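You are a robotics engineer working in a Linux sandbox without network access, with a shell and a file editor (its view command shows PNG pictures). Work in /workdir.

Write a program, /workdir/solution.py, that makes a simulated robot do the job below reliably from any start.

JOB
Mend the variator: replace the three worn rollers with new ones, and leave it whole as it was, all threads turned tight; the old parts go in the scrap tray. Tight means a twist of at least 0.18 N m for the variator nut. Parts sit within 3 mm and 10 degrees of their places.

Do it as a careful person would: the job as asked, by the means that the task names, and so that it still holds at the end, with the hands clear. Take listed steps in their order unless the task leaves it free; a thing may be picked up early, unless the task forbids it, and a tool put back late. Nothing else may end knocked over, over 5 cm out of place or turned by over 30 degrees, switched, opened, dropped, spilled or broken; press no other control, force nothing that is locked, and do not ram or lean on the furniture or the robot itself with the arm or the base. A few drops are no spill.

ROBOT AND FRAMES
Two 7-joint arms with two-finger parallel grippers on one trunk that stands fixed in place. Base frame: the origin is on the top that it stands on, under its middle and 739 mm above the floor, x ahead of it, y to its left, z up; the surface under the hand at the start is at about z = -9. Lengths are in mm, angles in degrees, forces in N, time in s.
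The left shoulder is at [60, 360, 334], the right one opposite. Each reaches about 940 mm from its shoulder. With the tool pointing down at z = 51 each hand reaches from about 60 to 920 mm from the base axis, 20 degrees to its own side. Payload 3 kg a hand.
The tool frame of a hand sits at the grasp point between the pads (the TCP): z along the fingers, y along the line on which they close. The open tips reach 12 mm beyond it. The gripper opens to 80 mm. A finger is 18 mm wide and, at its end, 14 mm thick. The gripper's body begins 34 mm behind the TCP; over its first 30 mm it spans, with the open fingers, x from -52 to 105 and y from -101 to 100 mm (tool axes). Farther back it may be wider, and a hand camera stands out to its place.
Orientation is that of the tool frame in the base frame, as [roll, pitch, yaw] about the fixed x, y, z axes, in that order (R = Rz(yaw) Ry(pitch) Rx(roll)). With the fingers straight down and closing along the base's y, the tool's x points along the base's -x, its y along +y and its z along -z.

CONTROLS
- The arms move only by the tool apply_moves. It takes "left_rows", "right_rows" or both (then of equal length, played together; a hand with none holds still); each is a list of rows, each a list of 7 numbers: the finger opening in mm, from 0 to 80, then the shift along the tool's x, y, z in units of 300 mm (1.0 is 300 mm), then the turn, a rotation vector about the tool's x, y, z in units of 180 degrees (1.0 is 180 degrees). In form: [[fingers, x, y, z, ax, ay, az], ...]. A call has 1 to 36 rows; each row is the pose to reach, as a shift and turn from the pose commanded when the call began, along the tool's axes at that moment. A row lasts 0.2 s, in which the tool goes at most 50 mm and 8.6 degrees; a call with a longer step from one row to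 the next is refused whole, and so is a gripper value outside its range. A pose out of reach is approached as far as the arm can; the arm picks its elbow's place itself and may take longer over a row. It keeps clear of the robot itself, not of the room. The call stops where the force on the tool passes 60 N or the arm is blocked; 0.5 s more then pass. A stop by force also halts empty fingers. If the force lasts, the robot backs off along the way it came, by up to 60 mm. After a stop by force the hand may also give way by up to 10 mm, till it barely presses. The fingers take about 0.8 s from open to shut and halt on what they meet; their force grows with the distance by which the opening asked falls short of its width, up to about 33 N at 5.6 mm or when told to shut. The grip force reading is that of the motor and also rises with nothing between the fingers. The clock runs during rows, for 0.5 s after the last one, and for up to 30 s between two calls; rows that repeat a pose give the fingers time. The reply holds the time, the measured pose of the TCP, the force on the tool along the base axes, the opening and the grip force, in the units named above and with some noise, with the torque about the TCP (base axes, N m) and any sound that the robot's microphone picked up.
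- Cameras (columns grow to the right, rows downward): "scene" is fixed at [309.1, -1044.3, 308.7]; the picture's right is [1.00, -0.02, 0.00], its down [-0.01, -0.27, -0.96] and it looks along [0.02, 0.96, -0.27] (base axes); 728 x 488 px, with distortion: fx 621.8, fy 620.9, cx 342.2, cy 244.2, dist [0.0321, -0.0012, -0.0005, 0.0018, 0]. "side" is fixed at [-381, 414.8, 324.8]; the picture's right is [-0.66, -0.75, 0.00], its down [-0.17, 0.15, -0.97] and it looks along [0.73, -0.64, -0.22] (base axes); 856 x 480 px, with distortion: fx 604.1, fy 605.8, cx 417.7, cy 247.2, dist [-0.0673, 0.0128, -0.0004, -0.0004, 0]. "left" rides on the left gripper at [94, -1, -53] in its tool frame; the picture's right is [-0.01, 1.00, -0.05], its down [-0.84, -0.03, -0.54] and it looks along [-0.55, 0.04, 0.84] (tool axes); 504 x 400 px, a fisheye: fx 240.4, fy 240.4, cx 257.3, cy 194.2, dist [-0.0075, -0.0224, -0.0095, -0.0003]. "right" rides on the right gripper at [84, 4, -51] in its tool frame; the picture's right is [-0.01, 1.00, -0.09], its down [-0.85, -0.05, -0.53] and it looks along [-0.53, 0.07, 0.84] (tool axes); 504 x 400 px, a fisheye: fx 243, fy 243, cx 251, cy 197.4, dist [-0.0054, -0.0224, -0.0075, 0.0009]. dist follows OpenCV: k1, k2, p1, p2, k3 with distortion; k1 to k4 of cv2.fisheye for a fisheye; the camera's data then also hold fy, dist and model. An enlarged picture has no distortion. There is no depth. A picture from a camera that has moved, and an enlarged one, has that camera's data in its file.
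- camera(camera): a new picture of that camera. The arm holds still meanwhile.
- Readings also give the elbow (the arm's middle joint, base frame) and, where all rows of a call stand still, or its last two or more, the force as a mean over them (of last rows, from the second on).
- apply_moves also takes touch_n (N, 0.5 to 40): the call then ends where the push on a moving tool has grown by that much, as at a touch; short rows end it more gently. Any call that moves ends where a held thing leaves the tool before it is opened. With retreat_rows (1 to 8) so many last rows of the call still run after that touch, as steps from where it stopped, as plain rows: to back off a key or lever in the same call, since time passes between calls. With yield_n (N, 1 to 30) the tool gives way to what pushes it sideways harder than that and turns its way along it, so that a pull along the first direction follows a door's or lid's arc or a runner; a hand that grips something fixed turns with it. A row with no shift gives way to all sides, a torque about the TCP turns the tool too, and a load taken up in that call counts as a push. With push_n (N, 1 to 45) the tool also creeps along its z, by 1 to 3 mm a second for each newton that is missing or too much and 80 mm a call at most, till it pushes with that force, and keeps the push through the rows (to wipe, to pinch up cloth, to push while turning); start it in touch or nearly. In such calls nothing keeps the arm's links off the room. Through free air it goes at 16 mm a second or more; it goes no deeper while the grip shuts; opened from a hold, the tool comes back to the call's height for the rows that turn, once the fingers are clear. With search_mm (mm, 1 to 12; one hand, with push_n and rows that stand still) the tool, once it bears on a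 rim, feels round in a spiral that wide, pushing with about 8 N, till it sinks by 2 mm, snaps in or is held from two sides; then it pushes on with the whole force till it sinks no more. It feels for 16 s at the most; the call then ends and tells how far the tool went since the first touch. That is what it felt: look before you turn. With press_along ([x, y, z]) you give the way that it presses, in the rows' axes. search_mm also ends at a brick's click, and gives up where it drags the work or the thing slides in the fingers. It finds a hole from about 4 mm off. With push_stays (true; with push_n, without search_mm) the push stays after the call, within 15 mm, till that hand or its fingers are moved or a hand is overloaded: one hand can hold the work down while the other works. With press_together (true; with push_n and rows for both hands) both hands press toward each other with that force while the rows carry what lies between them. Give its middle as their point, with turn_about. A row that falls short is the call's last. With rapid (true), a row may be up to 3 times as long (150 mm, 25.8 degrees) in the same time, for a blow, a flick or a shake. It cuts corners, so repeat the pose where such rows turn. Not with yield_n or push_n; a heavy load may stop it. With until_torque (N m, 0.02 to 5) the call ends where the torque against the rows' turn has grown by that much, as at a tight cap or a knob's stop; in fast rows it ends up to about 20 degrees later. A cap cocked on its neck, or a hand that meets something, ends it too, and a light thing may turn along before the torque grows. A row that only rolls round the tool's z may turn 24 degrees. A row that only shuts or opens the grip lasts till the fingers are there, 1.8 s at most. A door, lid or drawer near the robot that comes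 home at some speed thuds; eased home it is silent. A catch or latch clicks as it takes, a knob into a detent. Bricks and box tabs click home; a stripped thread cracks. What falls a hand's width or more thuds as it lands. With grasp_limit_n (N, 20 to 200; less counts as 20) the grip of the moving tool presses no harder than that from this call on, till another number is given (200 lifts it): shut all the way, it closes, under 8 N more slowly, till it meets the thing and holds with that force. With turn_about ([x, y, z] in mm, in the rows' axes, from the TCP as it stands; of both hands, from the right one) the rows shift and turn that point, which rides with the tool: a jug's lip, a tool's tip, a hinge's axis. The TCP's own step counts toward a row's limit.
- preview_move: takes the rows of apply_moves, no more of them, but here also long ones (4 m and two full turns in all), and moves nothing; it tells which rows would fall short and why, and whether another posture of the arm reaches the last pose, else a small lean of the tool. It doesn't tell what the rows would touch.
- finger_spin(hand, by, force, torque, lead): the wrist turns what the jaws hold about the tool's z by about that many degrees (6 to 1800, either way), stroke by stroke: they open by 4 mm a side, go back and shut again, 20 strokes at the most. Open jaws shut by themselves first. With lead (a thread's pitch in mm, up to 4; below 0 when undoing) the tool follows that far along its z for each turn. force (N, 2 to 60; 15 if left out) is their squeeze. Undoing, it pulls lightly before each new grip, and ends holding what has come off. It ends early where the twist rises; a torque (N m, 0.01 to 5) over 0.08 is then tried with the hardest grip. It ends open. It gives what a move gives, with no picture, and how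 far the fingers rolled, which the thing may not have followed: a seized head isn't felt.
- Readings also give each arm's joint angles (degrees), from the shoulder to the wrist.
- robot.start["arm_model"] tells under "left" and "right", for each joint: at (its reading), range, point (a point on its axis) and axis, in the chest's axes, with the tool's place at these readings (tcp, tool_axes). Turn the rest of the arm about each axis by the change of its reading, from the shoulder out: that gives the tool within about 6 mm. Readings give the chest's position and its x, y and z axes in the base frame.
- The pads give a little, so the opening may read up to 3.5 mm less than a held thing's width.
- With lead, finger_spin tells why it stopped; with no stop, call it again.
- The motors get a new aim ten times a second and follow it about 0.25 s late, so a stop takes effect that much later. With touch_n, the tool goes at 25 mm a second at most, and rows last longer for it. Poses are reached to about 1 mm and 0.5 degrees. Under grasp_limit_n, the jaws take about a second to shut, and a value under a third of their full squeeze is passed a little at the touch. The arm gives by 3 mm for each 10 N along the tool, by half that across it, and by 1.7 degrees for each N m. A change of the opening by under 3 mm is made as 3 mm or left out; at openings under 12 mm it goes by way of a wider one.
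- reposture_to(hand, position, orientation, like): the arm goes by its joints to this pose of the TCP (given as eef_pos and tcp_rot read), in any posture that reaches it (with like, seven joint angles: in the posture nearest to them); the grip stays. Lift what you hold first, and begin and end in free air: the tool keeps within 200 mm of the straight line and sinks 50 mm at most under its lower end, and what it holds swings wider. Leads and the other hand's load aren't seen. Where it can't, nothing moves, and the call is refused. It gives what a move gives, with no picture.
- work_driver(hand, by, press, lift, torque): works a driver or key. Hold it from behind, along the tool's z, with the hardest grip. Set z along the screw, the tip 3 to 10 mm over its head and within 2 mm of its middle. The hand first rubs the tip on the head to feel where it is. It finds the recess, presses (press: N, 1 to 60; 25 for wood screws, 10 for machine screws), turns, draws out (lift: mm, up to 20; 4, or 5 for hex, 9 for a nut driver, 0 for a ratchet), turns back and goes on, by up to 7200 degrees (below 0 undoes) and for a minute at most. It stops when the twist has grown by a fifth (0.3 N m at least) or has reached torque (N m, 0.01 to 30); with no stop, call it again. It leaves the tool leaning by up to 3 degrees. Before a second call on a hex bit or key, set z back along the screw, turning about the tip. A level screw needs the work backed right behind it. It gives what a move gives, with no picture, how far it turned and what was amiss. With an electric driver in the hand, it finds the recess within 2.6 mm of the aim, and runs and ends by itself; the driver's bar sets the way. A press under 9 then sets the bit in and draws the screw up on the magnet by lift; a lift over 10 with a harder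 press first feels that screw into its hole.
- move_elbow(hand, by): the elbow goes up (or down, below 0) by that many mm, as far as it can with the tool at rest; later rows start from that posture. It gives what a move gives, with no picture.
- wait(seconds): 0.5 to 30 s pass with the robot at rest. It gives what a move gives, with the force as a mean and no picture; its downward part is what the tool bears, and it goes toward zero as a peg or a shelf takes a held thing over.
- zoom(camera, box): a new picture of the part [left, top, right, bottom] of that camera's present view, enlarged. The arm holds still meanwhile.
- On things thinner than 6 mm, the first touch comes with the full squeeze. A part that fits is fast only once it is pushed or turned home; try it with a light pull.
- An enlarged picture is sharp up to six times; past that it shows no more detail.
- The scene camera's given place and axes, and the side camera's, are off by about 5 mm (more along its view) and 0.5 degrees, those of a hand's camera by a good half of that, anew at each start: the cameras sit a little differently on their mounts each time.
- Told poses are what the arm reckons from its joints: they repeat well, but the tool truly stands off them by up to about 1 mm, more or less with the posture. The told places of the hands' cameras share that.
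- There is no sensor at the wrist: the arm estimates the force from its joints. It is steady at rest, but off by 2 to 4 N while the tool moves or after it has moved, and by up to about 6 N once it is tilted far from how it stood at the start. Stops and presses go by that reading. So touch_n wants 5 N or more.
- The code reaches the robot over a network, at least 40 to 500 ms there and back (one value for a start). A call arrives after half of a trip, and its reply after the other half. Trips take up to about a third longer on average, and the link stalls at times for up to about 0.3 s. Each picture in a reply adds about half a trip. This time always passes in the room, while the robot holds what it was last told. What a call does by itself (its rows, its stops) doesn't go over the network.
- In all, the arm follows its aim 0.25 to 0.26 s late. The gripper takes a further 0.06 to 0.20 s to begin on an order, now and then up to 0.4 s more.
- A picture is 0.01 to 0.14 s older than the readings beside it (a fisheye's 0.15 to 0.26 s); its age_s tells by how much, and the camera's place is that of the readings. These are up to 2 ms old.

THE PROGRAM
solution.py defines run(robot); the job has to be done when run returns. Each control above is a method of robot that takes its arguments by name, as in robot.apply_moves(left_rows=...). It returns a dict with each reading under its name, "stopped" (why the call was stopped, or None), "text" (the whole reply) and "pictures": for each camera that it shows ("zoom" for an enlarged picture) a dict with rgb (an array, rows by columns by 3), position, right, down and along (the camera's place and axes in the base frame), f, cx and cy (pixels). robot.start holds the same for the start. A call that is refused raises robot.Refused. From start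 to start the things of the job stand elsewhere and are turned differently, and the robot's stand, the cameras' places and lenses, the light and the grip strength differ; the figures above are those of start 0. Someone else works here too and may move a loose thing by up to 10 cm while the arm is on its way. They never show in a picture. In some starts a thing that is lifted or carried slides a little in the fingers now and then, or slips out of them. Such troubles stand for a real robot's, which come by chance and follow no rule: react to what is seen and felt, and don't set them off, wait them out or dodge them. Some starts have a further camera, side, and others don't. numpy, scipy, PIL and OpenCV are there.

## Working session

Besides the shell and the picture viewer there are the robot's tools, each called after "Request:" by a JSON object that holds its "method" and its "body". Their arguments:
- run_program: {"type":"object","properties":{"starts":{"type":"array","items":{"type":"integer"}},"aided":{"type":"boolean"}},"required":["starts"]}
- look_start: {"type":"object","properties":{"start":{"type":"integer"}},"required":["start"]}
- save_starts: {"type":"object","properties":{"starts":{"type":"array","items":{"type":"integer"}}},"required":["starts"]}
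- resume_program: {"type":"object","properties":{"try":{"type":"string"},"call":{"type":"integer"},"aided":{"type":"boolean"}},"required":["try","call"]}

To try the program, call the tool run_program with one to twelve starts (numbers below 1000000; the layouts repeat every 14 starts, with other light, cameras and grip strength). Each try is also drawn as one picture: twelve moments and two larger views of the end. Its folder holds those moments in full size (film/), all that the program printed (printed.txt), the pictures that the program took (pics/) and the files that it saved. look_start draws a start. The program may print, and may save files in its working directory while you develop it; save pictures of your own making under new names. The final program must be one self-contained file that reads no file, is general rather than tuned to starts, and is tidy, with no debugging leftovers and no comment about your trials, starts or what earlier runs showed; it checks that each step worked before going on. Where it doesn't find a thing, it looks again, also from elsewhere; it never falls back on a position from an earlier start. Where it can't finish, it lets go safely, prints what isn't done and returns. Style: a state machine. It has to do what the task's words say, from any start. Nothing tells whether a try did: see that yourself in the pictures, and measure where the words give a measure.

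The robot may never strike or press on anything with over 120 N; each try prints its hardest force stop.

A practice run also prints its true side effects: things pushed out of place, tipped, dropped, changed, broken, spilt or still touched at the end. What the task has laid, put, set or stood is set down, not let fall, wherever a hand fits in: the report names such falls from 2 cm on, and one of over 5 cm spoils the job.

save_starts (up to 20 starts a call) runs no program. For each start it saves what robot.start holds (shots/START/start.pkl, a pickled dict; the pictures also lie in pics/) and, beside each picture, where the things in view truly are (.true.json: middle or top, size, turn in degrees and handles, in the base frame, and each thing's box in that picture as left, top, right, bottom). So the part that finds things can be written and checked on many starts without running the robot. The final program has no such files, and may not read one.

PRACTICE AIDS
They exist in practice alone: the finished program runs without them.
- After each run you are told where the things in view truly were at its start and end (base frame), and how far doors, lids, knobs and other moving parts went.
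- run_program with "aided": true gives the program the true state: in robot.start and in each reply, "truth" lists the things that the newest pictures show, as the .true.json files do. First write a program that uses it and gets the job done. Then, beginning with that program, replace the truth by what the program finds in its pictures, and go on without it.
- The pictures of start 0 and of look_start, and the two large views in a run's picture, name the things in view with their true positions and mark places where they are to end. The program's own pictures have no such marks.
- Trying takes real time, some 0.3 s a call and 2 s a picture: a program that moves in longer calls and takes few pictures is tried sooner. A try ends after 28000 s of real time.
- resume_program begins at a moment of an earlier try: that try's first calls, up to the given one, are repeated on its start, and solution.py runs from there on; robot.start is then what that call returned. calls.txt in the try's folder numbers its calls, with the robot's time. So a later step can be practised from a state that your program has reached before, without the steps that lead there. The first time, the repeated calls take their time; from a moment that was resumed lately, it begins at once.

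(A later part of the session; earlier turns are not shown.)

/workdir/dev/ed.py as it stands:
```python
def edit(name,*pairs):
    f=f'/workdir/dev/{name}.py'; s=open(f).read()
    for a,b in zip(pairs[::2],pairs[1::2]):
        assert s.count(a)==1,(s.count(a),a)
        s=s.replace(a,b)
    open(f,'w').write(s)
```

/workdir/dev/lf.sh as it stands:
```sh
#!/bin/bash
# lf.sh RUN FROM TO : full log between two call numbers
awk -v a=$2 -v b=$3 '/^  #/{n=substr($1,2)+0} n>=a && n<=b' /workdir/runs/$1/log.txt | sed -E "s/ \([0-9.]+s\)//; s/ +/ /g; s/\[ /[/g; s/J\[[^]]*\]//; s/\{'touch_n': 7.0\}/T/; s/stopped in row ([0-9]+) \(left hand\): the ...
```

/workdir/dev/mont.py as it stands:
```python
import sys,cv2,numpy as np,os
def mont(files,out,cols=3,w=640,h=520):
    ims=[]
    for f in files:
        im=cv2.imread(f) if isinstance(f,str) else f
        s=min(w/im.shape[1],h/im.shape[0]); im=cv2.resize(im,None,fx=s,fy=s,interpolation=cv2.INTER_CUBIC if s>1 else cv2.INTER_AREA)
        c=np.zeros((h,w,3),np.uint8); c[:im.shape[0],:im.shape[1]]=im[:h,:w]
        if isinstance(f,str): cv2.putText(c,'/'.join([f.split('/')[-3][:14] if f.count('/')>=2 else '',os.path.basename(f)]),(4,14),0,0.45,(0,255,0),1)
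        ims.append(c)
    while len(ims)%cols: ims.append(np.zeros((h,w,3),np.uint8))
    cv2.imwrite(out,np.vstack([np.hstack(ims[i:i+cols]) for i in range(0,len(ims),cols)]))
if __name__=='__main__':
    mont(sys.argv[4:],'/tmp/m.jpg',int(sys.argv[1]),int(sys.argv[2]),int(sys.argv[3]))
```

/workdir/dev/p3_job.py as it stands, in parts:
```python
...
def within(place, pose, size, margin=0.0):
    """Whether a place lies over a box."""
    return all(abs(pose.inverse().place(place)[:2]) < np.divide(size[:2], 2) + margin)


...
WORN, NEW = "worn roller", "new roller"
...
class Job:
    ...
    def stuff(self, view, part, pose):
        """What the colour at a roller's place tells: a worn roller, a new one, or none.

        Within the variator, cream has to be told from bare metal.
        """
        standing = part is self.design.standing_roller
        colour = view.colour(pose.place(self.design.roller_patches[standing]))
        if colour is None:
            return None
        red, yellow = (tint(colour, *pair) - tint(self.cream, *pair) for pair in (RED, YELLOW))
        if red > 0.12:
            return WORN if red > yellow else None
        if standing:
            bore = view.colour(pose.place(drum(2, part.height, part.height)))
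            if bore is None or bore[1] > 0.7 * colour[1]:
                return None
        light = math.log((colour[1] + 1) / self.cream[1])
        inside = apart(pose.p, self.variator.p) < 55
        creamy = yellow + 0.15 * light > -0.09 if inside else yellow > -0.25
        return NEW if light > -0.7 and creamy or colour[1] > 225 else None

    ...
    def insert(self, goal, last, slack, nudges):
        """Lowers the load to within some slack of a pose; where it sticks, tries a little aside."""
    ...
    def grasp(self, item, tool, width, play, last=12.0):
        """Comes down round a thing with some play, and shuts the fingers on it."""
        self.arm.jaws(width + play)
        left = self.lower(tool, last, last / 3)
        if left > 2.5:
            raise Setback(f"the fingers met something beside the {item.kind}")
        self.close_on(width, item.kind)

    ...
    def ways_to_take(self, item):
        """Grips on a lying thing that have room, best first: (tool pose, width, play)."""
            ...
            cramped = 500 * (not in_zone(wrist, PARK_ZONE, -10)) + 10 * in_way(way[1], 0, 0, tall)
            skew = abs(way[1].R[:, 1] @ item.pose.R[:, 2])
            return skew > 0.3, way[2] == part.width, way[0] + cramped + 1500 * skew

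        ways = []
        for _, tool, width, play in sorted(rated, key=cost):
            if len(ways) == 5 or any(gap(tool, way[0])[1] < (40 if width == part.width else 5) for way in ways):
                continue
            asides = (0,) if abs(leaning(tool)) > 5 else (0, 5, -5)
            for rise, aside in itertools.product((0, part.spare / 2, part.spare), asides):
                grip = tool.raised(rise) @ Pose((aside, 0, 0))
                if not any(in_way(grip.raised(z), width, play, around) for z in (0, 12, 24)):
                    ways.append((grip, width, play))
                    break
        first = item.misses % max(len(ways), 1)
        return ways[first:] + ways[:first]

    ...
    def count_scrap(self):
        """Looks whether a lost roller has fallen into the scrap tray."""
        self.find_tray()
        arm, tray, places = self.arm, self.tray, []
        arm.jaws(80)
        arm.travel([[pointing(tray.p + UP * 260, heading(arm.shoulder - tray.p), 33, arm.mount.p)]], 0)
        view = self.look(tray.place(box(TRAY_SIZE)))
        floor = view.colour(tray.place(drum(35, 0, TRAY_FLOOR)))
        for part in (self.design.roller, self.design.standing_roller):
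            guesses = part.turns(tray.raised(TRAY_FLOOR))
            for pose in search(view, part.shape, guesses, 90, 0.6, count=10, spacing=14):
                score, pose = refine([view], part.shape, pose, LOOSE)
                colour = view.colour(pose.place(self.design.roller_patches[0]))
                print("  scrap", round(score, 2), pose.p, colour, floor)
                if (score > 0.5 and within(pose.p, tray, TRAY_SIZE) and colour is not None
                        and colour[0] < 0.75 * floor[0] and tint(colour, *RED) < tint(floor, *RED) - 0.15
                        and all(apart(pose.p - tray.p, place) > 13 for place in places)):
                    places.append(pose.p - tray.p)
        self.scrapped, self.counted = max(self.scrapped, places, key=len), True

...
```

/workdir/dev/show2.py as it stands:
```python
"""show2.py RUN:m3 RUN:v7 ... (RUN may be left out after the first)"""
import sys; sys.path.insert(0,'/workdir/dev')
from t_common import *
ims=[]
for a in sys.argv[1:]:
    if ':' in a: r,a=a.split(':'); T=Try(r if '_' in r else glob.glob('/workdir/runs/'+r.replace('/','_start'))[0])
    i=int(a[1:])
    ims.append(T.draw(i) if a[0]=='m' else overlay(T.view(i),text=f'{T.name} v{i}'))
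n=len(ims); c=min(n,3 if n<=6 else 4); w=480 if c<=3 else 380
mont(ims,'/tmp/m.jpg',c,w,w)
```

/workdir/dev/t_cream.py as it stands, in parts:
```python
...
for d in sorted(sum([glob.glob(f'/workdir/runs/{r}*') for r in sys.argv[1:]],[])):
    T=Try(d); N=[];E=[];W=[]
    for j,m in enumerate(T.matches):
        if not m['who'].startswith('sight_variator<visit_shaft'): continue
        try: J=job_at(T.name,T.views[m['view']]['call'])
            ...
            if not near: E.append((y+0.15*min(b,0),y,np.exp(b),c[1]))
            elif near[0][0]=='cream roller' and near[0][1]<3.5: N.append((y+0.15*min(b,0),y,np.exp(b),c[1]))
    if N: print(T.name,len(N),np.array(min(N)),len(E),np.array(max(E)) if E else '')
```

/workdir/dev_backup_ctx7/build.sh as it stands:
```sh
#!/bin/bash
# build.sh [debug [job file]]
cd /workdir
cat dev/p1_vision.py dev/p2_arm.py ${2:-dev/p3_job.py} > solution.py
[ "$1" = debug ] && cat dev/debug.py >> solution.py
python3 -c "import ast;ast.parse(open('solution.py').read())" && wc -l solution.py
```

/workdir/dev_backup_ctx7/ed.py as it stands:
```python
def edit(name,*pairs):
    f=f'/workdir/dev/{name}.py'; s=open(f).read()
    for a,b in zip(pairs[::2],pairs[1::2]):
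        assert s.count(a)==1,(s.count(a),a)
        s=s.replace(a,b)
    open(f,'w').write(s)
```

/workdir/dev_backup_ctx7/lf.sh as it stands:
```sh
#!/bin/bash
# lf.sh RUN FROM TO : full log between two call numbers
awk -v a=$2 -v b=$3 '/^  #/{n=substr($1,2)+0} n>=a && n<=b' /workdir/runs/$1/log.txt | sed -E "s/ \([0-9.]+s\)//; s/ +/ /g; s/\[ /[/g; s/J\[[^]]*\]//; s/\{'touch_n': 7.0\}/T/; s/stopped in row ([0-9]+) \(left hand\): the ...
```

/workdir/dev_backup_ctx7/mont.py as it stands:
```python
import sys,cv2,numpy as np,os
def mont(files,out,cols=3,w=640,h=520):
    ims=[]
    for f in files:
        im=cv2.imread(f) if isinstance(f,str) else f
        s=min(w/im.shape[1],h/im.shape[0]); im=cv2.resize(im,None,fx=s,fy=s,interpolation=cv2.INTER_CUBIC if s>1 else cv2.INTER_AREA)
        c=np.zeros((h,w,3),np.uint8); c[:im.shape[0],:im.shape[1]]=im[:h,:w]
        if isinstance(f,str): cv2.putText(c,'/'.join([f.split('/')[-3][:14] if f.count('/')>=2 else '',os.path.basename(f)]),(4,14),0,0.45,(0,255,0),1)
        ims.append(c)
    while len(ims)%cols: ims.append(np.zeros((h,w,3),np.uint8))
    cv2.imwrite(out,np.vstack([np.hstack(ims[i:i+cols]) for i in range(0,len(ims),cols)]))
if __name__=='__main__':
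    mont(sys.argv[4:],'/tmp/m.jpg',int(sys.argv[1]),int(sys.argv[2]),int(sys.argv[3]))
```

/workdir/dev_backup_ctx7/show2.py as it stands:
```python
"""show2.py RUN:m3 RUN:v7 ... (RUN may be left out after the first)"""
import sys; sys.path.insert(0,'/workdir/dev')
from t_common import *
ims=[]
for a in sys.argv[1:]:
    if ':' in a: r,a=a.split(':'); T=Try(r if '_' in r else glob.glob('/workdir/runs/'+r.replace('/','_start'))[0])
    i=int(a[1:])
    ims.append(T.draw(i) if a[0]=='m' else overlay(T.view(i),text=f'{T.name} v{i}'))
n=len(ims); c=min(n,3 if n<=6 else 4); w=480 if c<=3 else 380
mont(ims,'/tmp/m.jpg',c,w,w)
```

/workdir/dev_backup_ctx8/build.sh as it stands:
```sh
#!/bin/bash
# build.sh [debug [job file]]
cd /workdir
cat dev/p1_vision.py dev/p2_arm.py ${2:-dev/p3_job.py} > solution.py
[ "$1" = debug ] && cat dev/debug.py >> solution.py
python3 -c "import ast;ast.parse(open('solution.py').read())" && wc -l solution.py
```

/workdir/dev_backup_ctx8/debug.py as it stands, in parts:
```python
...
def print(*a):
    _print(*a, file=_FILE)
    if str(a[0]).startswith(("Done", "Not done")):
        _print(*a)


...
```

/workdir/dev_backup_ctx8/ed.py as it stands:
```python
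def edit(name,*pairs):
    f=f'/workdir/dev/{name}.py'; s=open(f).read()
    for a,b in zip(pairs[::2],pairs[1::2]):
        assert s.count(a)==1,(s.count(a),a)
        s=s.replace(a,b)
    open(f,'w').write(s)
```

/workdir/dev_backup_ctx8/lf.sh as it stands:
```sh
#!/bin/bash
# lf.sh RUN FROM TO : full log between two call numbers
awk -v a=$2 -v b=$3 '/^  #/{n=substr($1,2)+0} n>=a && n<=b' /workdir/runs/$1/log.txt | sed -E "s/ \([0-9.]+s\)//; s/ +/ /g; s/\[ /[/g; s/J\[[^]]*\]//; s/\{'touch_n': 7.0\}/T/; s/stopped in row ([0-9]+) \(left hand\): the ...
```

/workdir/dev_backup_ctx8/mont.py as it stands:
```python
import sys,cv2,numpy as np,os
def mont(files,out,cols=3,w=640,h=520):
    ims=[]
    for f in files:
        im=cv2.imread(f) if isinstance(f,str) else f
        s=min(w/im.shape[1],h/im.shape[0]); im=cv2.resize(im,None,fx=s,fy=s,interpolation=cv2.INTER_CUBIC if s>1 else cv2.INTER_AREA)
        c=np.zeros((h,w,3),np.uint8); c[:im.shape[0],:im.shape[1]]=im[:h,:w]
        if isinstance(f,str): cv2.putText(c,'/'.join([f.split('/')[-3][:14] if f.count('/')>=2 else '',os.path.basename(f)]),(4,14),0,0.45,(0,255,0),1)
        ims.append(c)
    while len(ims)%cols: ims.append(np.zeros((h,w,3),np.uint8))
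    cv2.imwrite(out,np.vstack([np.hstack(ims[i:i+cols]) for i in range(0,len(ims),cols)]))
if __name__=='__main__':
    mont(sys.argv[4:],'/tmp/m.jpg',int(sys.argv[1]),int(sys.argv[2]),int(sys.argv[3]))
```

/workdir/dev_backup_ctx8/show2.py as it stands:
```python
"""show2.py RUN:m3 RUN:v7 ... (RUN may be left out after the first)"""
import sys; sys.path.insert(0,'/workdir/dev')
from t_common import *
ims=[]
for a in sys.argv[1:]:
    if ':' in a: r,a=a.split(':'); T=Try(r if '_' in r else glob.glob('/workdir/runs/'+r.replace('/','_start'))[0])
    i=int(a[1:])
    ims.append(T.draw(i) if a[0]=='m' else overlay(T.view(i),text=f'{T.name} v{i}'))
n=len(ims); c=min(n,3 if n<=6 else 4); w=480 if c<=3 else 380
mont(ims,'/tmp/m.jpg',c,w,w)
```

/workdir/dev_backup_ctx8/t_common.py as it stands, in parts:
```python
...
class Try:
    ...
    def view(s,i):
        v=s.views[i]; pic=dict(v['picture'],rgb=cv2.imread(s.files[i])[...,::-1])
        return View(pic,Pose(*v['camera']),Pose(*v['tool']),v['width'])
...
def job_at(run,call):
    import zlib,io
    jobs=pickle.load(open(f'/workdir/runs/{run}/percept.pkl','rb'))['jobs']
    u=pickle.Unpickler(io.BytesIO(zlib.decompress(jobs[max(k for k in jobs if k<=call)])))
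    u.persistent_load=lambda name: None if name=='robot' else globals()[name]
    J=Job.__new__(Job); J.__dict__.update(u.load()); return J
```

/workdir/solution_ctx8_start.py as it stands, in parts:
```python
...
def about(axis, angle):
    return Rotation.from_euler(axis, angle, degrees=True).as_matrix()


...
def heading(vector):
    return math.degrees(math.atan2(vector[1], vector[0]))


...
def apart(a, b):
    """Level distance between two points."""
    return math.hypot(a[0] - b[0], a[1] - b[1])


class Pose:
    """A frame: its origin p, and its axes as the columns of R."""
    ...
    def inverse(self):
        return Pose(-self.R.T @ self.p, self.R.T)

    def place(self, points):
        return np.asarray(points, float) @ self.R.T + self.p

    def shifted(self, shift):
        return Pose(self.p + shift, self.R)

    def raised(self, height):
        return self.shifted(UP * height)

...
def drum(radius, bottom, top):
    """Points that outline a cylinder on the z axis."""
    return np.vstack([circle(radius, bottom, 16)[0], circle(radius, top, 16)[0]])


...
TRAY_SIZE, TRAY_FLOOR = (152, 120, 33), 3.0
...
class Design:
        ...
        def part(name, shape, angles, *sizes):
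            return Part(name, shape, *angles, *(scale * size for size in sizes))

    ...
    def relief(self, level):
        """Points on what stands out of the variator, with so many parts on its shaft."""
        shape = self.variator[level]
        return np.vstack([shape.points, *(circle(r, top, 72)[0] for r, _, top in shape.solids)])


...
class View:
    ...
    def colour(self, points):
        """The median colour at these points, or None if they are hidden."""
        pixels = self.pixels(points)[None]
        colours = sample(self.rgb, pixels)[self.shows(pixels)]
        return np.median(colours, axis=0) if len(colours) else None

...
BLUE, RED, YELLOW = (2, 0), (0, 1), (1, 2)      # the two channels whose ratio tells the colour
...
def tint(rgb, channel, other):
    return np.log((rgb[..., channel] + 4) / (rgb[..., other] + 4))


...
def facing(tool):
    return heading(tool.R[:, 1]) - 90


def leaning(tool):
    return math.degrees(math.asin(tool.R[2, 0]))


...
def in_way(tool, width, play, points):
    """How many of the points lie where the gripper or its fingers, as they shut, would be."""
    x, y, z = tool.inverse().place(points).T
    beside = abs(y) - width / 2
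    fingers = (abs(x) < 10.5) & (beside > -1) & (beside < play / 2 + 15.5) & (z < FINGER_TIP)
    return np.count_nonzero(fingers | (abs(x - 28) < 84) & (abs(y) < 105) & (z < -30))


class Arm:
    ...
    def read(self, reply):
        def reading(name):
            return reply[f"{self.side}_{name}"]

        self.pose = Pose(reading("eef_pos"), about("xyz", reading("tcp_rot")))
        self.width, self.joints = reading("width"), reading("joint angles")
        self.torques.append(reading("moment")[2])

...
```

```bash
cd /workdir && python3 dev/st.py 031; grep "  scrap" runs/031_start118/log.txt | sort -r | head -12; grep -n -B1 -A3 "INJECT" runs/030_start118/log.txt | grep -E "INJECT"; python3 - <<'E'
import re
L=open('/workdir/runs/030_start118/log.txt').read().split('\n')
print('\n'.join(l[:200] for l in L[:330] if not l.startswith('  #')))
E
```

```text
== 118 coun 3S fetc put fetc put fetc [449 FETCH: washer N.A.] rumm fetc [462 FETCH: washer N.A.] +++[512 Not done]
  scrap 0.88 [ 384.6 -323.8   -4.7] [98.9 73.8 57.4] [191.7 110.5 103.2]
  scrap 0.87 [ 395.4 -377.5   -1.7] [89.7 66.6 51.3] [191.7 110.5 103.2]
  scrap 0.82 [ 371.6 -365.1   -5.6] [102.8  77.   60.1] [191.7 110.5 103.2]
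  scrap 0.61 [ 372.2 -368.1  -11.6] [101.9  76.7  60.1] [191.7 110.5 103.2]
  scrap 0.59 [ 395.  -394.8   15. ] [125.9  32.9  26.3] [191.7 110.5 103.2]
  scrap 0.51 [ 385.3 -324.3  -10.3] [98.1 73.2 57.6] [191.7 110.5 103.2]
  scrap 0.5 [ 393.2 -376.5    2.5] [87.1 64.9 49.2] [191.7 110.5 103.2]
  scrap 0.44 [ 417.  -401.3  -16.4] [143.6  35.7  29.1] [191.7 110.5 103.2]
  scrap 0.38 [ 373.6 -383.8    7.7] [193.8 116.5 110.1] [191.7 110.5 103.2]
  scrap 0.37 [ 319.3 -258.5  -12.9] [80.7 14.2  9.2] [191.7 110.5 103.2]
  scrap 0.36 [ 428.2 -267.4  -12.8] [176.   76.6  70.5] [191.7 110.5 103.2]
  scrap 0.26 [ 373.2 -384.9    4.7] [191.2 116.3 109.9] [191.7 110.5 103.2]
111:INJECT nut r69 z135 -> [(133, 4, 180)]
146:INJECT washer r99 z135 -> [(84, 8, 150)]
180:INJECT gear r50 z135 -> [(136, 4, 180)]
275:INJECT worn roller r237 z135 -> []
MAKE_ROOM
SURVEY
SLIDE_NEAR
MEASURE
  CAL [-1.6 -0.9  2.2] 0.9921 [261.9 -83.2  -9.3] 1.24
SURVEY
UNDO_NUT
  on shaft nut 3.05
LAY_DOWN
INJECT nut r69 z135 -> [(133, 4, 180)]
LAY_DOWN: the left arm was held up
RECOVER
The nut was dropped.
RUMMAGE
  on shaft nut -3.6
  loose [190.4  28.5  -4. ] 0.9940771182829382 true [] 3.277193551
FALSE
TAKE_OFF
  on shaft washer -0.13
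LAY_DOWN
INJECT washer r99 z135 -> [(84, 8, 150)]
LAY_DOWN: the left arm was held up
RECOVER
The washer was dropped.
RUMMAGE
  on shaft washer -1.08
  loose [292.1  -4.6   0.8] 0.8489302861354839 true [[291.0, -4.0, 0.0]] 1.718669921
TAKE_OFF
  on shaft gear 0.49
LAY_DOWN
INJECT gear r50 z135 -> [(136, 4, 180)]
LAY_DOWN: the left arm was held up
RECOVER
The gear was dropped.
RUMMAGE
  on shaft gear 3.83
  loose [338.5  29.4  -4. ] 0.6020356772391131 true [] 5.015235667999999
FALSE
TAKE_OFF
  on shaft plate -0.05
LAY_DOWN
INSPECT
EXTRACT
SCRAP
EXTRACT
SCRAP
EXTRACT
SCRAP
INJECT worn roller r237 z135 -> []
SCRAP: the left arm was held up
RECOVER
The worn roller was dropped.
HUNT
```

```bash
cd /workdir && dev/lf.sh 031_start118 440 463 200; python3 dev/show2.py 031/118:v37 v38 v39 v40 v41 v42
```

```text
 #441 a5 [263.1 -84.6 126.4] y-95.1 l-0.2 w45.5 F[-2.2 0.3 -0.2] Mz-0.16  
 #442 v28 m43 variator<visit_shaft 0.85 at [263.4 -84. -8. ] off [0.3 0.7 0.1] yaw -123.3 tilt 0.2
 #443 v29 m44 on_shaft<top_part 0.75 at [263. -83.9 59.9] off [-0.4 0.1 0. ] yaw -123.2 tilt 0.0
 on shaft gear -0.11
FETCH
 #444 a5 [299.8 -85. 190.5] y-95.1 l-0.2 w45.5 F[-2.5 1.1 -0.3] Mz-0.06  
 #445 l repos0 [300.6 -5.7 190.5] y62.7 l24.8 w45.5 F[-1.1 -1.6 -1.4] Mz-0.11  
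 #447 a7 [291.3 -5.6 65. ] y62.5 l25.3 w45.5 F[-1.8 0.4 -0.4] Mz-0.03  
 #448 a2 [291.3 -5.5 65. ] y62.0 l25.2 w35.5 F[-0.7 1.3 -0.5] Mz-0.05  
 #449 v30 m45 lying<fetch 0.64 at [287.5 2.3 -6.6] off [-3.9 7.9 -5.4] yaw -2.5 tilt 11.1
 no way
FETCH: the washer is not to be had where it was seen
RECOVER
 #450 a2 [291.3 -5.5 65. ] y62.0 l25.2 w35.5 F[-0.9 1.4 -0.6] Mz-0.04  
 #451 a12 [291. -5.3 126.9] y62.0 l25.2 w35.5 F[-1.2 1.1 -2. ] Mz-0.22  
RUMMAGE
 #452 a2 [291. -5.4 126.8] y62.0 l25.3 w79.9 F[-1.1 1.1 -2.1] Mz-0.22  
 #454 a13 [263.7 -84.6 126.8] y-0.2 l0.1 w79.9 F[-0.7 1. 0.4] Mz-0.15  
 #455 v31 m46 variator<visit_shaft 0.74 at [263.1 -83.6 -8. ] off [-0.3 0.4 0.1] yaw -123.1 tilt 0.0
 #457 a17 [263.2 -83.4 126.7] y-110.2 l0.1 w79.9 F[-0.8 1.6 0.3] Mz-0.1  
 #458 v32 m47 variator<visit_shaft 0.82 at [263. -84. -7.9] off [-0.1 -0.3 0.2] yaw -123.3 tilt 0.1
 #460 a17 [262.7 -83.8 126.6] y139.3 l-0.0 w79.9 F[0.5 0. -0.2] Mz-0.11  
 #461 v33 m48 variator<visit_shaft 0.83 at [262.8 -83.9 -8.1] off [-0.2 0.2 0. ] yaw -123.3 tilt 0.3
 #462 v34 m49 on_shaft<rummage 0.11 at [263.5 -84.1 68.4] off [0.7 -0.3 -0. ] yaw -123.3 tilt 0.0
 on shaft washer -0.93
FETCH
 no way
FETCH: the washer is not to be had where it was seen
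RECOVER
 #463 a2 [262.7 -83.8 126.6] y139.4 l0.0 w79.9 F[0.4 0. -0.2] Mz-0.11  
```

View /tmp/m.jpg

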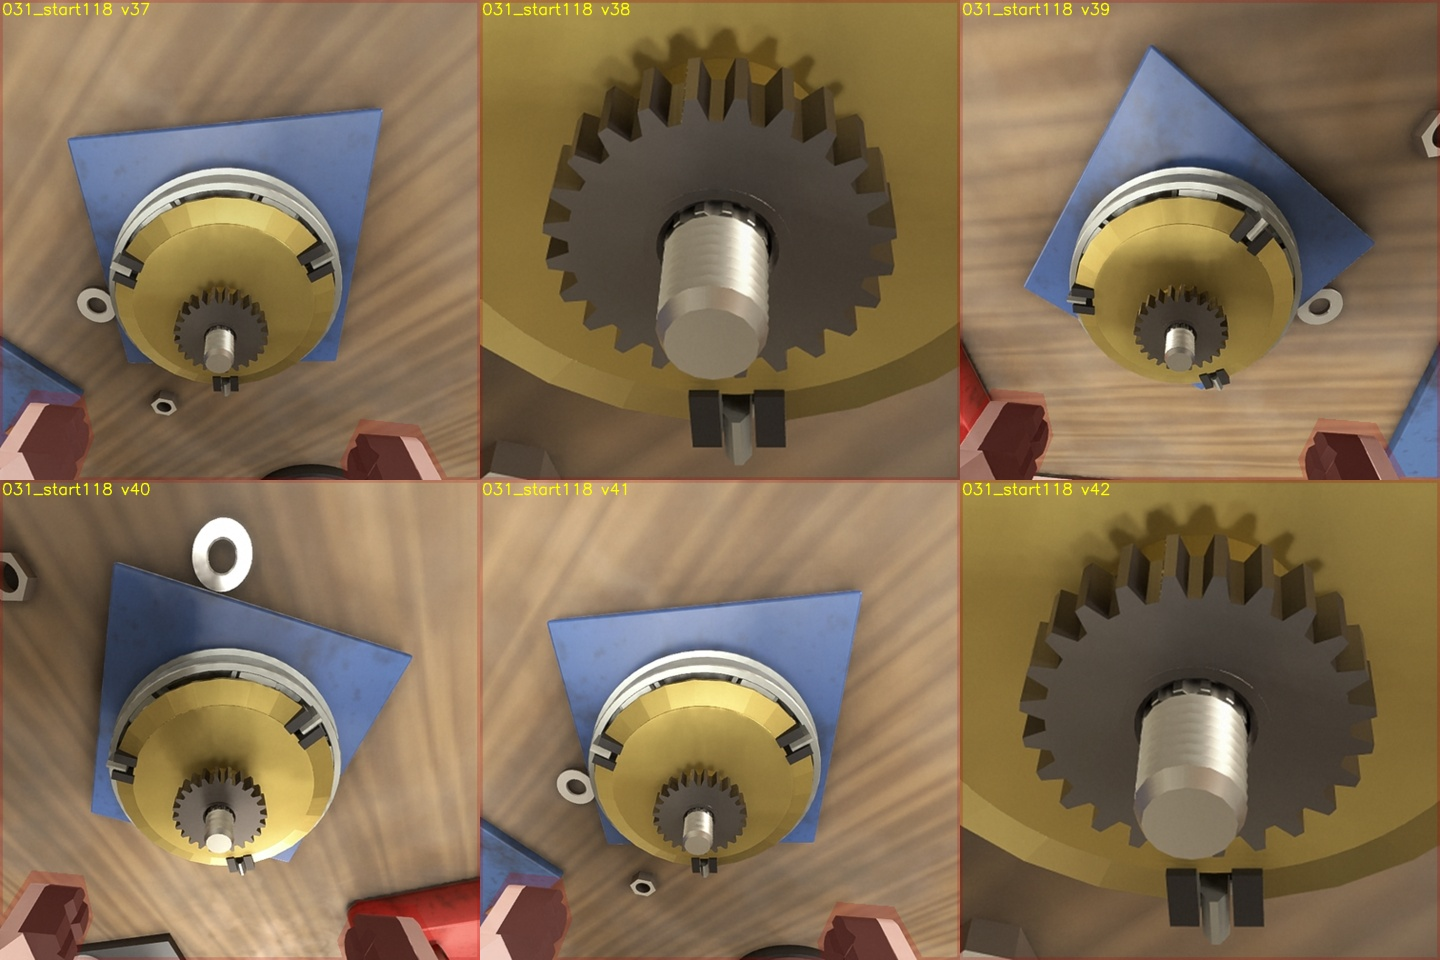

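```bash
cd /workdir && cat > /tmp/t.py <<'E'
import sys; sys.path.insert(0,'/workdir/dev')
from t_common import *
J=job_at('031_start118',462); it=[i for i in J.lying if i.kind=='washer'][0]
print(it.pose.p,it.pose.tilt,J.table,apart(it.pose.p,J.variator.p))
around=J.variator.place(J.design.relief(J.level))
out=heading(it.pose.p-J.variator.p)
for lean in (-20,-15,0,25,38,50):
    print(lean,[sum(in_way(it.part.grasp(it.pose,out+t,lean).raised(z),it.part.width,8,around) for z in (0,12,24)) for t in range(-180,180,15)])
E
python3 /tmp/t.py
```

```text
[287.84   3.52  -8.4 ] 0.4000134309665432 -8.08802410450339 90.90149900714772
-20 [np.int64(2), np.int64(5), np.int64(7), np.int64(55), np.int64(210), np.int64(711), np.int64(997), np.int64(1361), np.int64(1634), np.int64(2056), np.int64(2339), np.int64(2283), np.int64(2216), np.int64(2266), np.int64(2358), np.int64(2066), np.int64(1643), np.int64(1341), np.int64(960), np.int64(695), np.int64(205), np.int64(53), np.int64(1), np.int64(0)]
-15 [np.int64(2), np.int64(5), np.int64(37), np.int64(110), np.int64(303), np.int64(821), np.int64(1051), np.int64(1320), np.int64(1632), np.int64(1964), np.int64(2107), np.int64(2010), np.int64(1959), np.int64(1984), np.int64(2127), np.int64(1973), np.int64(1631), np.int64(1310), np.int64(1017), np.int64(810), np.int64(287), np.int64(108), np.int64(50), np.int64(1)]
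0 [np.int64(156), np.int64(173), np.int64(270), np.int64(448), np.int64(929), np.int64(1074), np.int64(1153), np.int64(1193), np.int64(1264), np.int64(1356), np.int64(1323), np.int64(1242), np.int64(1232), np.int64(1248), np.int64(1298), np.int64(1363), np.int64(1266), np.int64(1190), np.int64(1153), np.int64(1027), np.int64(901), np.int64(444), np.int64(267), np.int64(212)]
25 [np.int64(947), np.int64(1090), np.int64(1304), np.int64(1308), np.int64(1225), np.int64(1248), np.int64(1065), np.int64(791), np.int64(456), np.int64(222), np.int64(109), np.int64(57), np.int64(42), np.int64(60), np.int64(112), np.int64(211), np.int64(463), np.int64(795), np.int64(1079), np.int64(1251), np.int64(1194), np.int64(1239), np.int64(1228), np.int64(1022)]
38 [np.int64(1672), np.int64(1715), np.int64(1796), np.int64(1586), np.int64(1432), np.int64(1328), np.int64(1015), np.int64(544), np.int64(123), np.int64(6), np.int64(5), np.int64(1), np.int64(5), np.int64(5), np.int64(6), np.int64(5), np.int64(133), np.int64(545), np.int64(1036), np.int64(1342), np.int64(1424), np.int64(1592), np.int64(1786), np.int64(1694)]
50 [np.int64(2211), np.int64(2252), np.int64(2309), np.int64(1974), np.int64(1603), np.int64(1330), np.int64(883), np.int64(268), np.int64(11), np.int64(5), np.int64(1), np.int64(0), np.int64(2), np.int64(5), np.int64(7), np.int64(7), np.int64(7), np.int64(286), np.int64(909), np.int64(1355), np.int64(1608), np.int64(1956), np.int64(2321), np.int64(2252)]
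```

```bash
cd /workdir && python3 - <<'E'
import sys; sys.path.insert(0,'dev')
from ed import edit
edit('p3_job',
'''            asides = (0,) if abs(leaning(tool)) > 5 else (0, 5, -5)
''','''            asides = (0, 2.5) if abs(leaning(tool)) > 5 else (0, -5, 5)
''',
'''                grip = tool.raised(rise) @ Pose((aside, 0, 0))
''','''                grip = tool.shifted(about("z", facing(tool)) @ (aside, 0, rise))
''',
'''            return WORN if red > yellow else None
''','''            return WORN if yellow < red < 0.8 else None
''',
'''        floor = view.colour(tray.place(drum(35, 0, TRAY_FLOOR)))
''','',
'''                colour = view.colour(pose.place(self.design.roller_patches[0]))
                print("  scrap", round(score, 2), pose.p, colour, floor)
                if (score > 0.5 and within(pose.p, tray, TRAY_SIZE) and colour is not None
                        and colour[0] < 0.75 * floor[0] and tint(colour, *RED) < tint(floor, *RED) - 0.15
''','''                if (score > 0.55 and within(pose.p, tray, TRAY_SIZE, -8)
                        and self.stuff(view, part, pose) == WORN
''')
E
cat >> /tmp/t.py <<'E'
print(len(J.ways_to_take(it)))
E
python3 /tmp/t.py | tail -1
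sed -i "s/N=\[\];E=\[\];W=\[\]/N=[];E=[];W=[]/; s/^            elif near\[0\]\[0\]=='cream roller'/            elif near[0][0]=='worn roller' and near[0][1]<3.5: W.append((float(tint(c,*RED)-tint(J.cream,*RED)),y,np.exp(b)))\n&/; s/^    if N: print(T.name.*/    if W: print(T.name,len(W),np.array(min(W)),np.array(max(W)))/" dev/t_cream.py; sed -i "s/startswith('sight_variator<visit_shaft')/startswith('sight_variator<visit_s')/" dev/t_cream.py; python3 dev/t_cream.py 026 029 030
```

```text
0
026_start100 9 [ 0.22 -0.02  0.33] [0.28 0.06 0.21]
026_start101 9 [0.22 0.01 0.23] [0.27 0.04 0.28]
026_start102 9 [ 0.2  -0.07  0.45] [ 0.29 -0.03  0.25]
026_start103 9 [ 0.17 -0.06  0.45] [0.33 0.08 0.25]
026_start104 9 [0.22 0.04 0.41] [0.23 0.06 0.28]
026_start105 9 [ 0.16 -0.03  0.38] [0.23 0.04 0.31]
026_start106 9 [ 0.21 -0.02  0.3 ] [0.3  0.05 0.23]
026_start107 9 [ 0.19 -0.05  0.51] [0.27 0.12 0.21]
026_start108 9 [0.22 0.07 0.31] [0.27 0.21 0.21]
026_start109 9 [ 0.18 -0.    0.42] [0.3  0.04 0.27]
026_start110 9 [ 0.19 -0.    0.3 ] [0.28 0.03 0.29]
026_start99 9 [ 0.17 -0.07  0.39] [ 0.25 -0.02  0.33]
029_start111 47 [ 0.23 -0.07  0.52] [0.38 0.09 0.22]
029_start113 22 [ 0.17 -0.06  0.52] [ 0.25 -0.06  0.31]
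029_start114 23 [ 0.17 -0.01  0.28] [0.32 0.05 0.18]
030_start111 27 [ 0.22 -0.11  0.57] [0.37 0.01 0.26]
030_start115 9 [ 0.19 -0.04  0.27] [0.26 0.01 0.25]
030_start118 9 [0.23 0.04 0.41] [0.26 0.1  0.28]
030_start119 27 [0.2  0.01 0.31] [0.29 0.06 0.27]
030_start121 13 [0.24 0.02 0.31] [0.31 0.1  0.27]
030_start122 17 [ 0.25 -0.02  0.68] [0.38 0.09 0.18]
030_start123 9 [ 0.23 -0.01  0.39] [0.3  0.07 0.23]
```

```bash
cd /workdir && cat >> /tmp/t.py <<'E'
for t in (-15,0):
  for aside in (0,2.5,4):
    tool=it.part.grasp(it.pose,out+t,38); tool=tool.shifted(about("z",facing(tool))@(aside,0,0))
    for z in (0,12,24):
        print(t,aside,z,[(tool.raised(z).inverse().place(p).round(1).tolist(),round(p[2]-J.table)) for p in around if in_way(tool.raised(z),it.part.width,8,p[None])][:3])
E
python3 /tmp/t.py | tail -18
```

```text
-15 0 0 [([9.4, 30.6, 12.2], 12)]
-15 0 12 []
-15 0 24 []
-15 2.5 0 []
-15 2.5 12 []
-15 2.5 24 []
-15 4 0 []
-15 4 12 []
-15 4 24 []
0 0 0 [([7.8, 13.0, 10.9], 12), ([6.8, 17.0, 10.1], 12), ([5.8, 21.0, 9.4], 12)]
0 0 12 []
0 0 24 []
0 2.5 0 [([8.7, 17.0, 11.7], 12), ([7.7, 21.0, 10.9], 12), ([6.7, 25.0, 10.1], 12)]
0 2.5 12 []
0 2.5 24 []
0 4 0 [([8.9, 21.0, 11.8], 12), ([7.9, 25.0, 11.1], 12), ([6.9, 29.1, 10.3], 12)]
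0 4 12 []
0 4 24 []
```

```bash
cd /workdir && python3 - <<'E'
import sys; sys.path.insert(0,'dev')
from ed import edit
edit('p3_job','for turn in range(-180, 180, 15)]','for turn in range(-180, 180, 5)]')
E
cat > /tmp/t.py <<'E'
import sys; sys.path.insert(0,'/workdir/dev')
from t_common import *
J=job_at('031_start118',462); it=[i for i in J.lying if i.kind=='washer'][0]
t=time.time(); print(len(J.ways_to_take(it)),time.time()-t)
E
python3 /tmp/t.py; dev/build.sh debug
```

```text
0 0.09401059150695801
1986 solution.py
```

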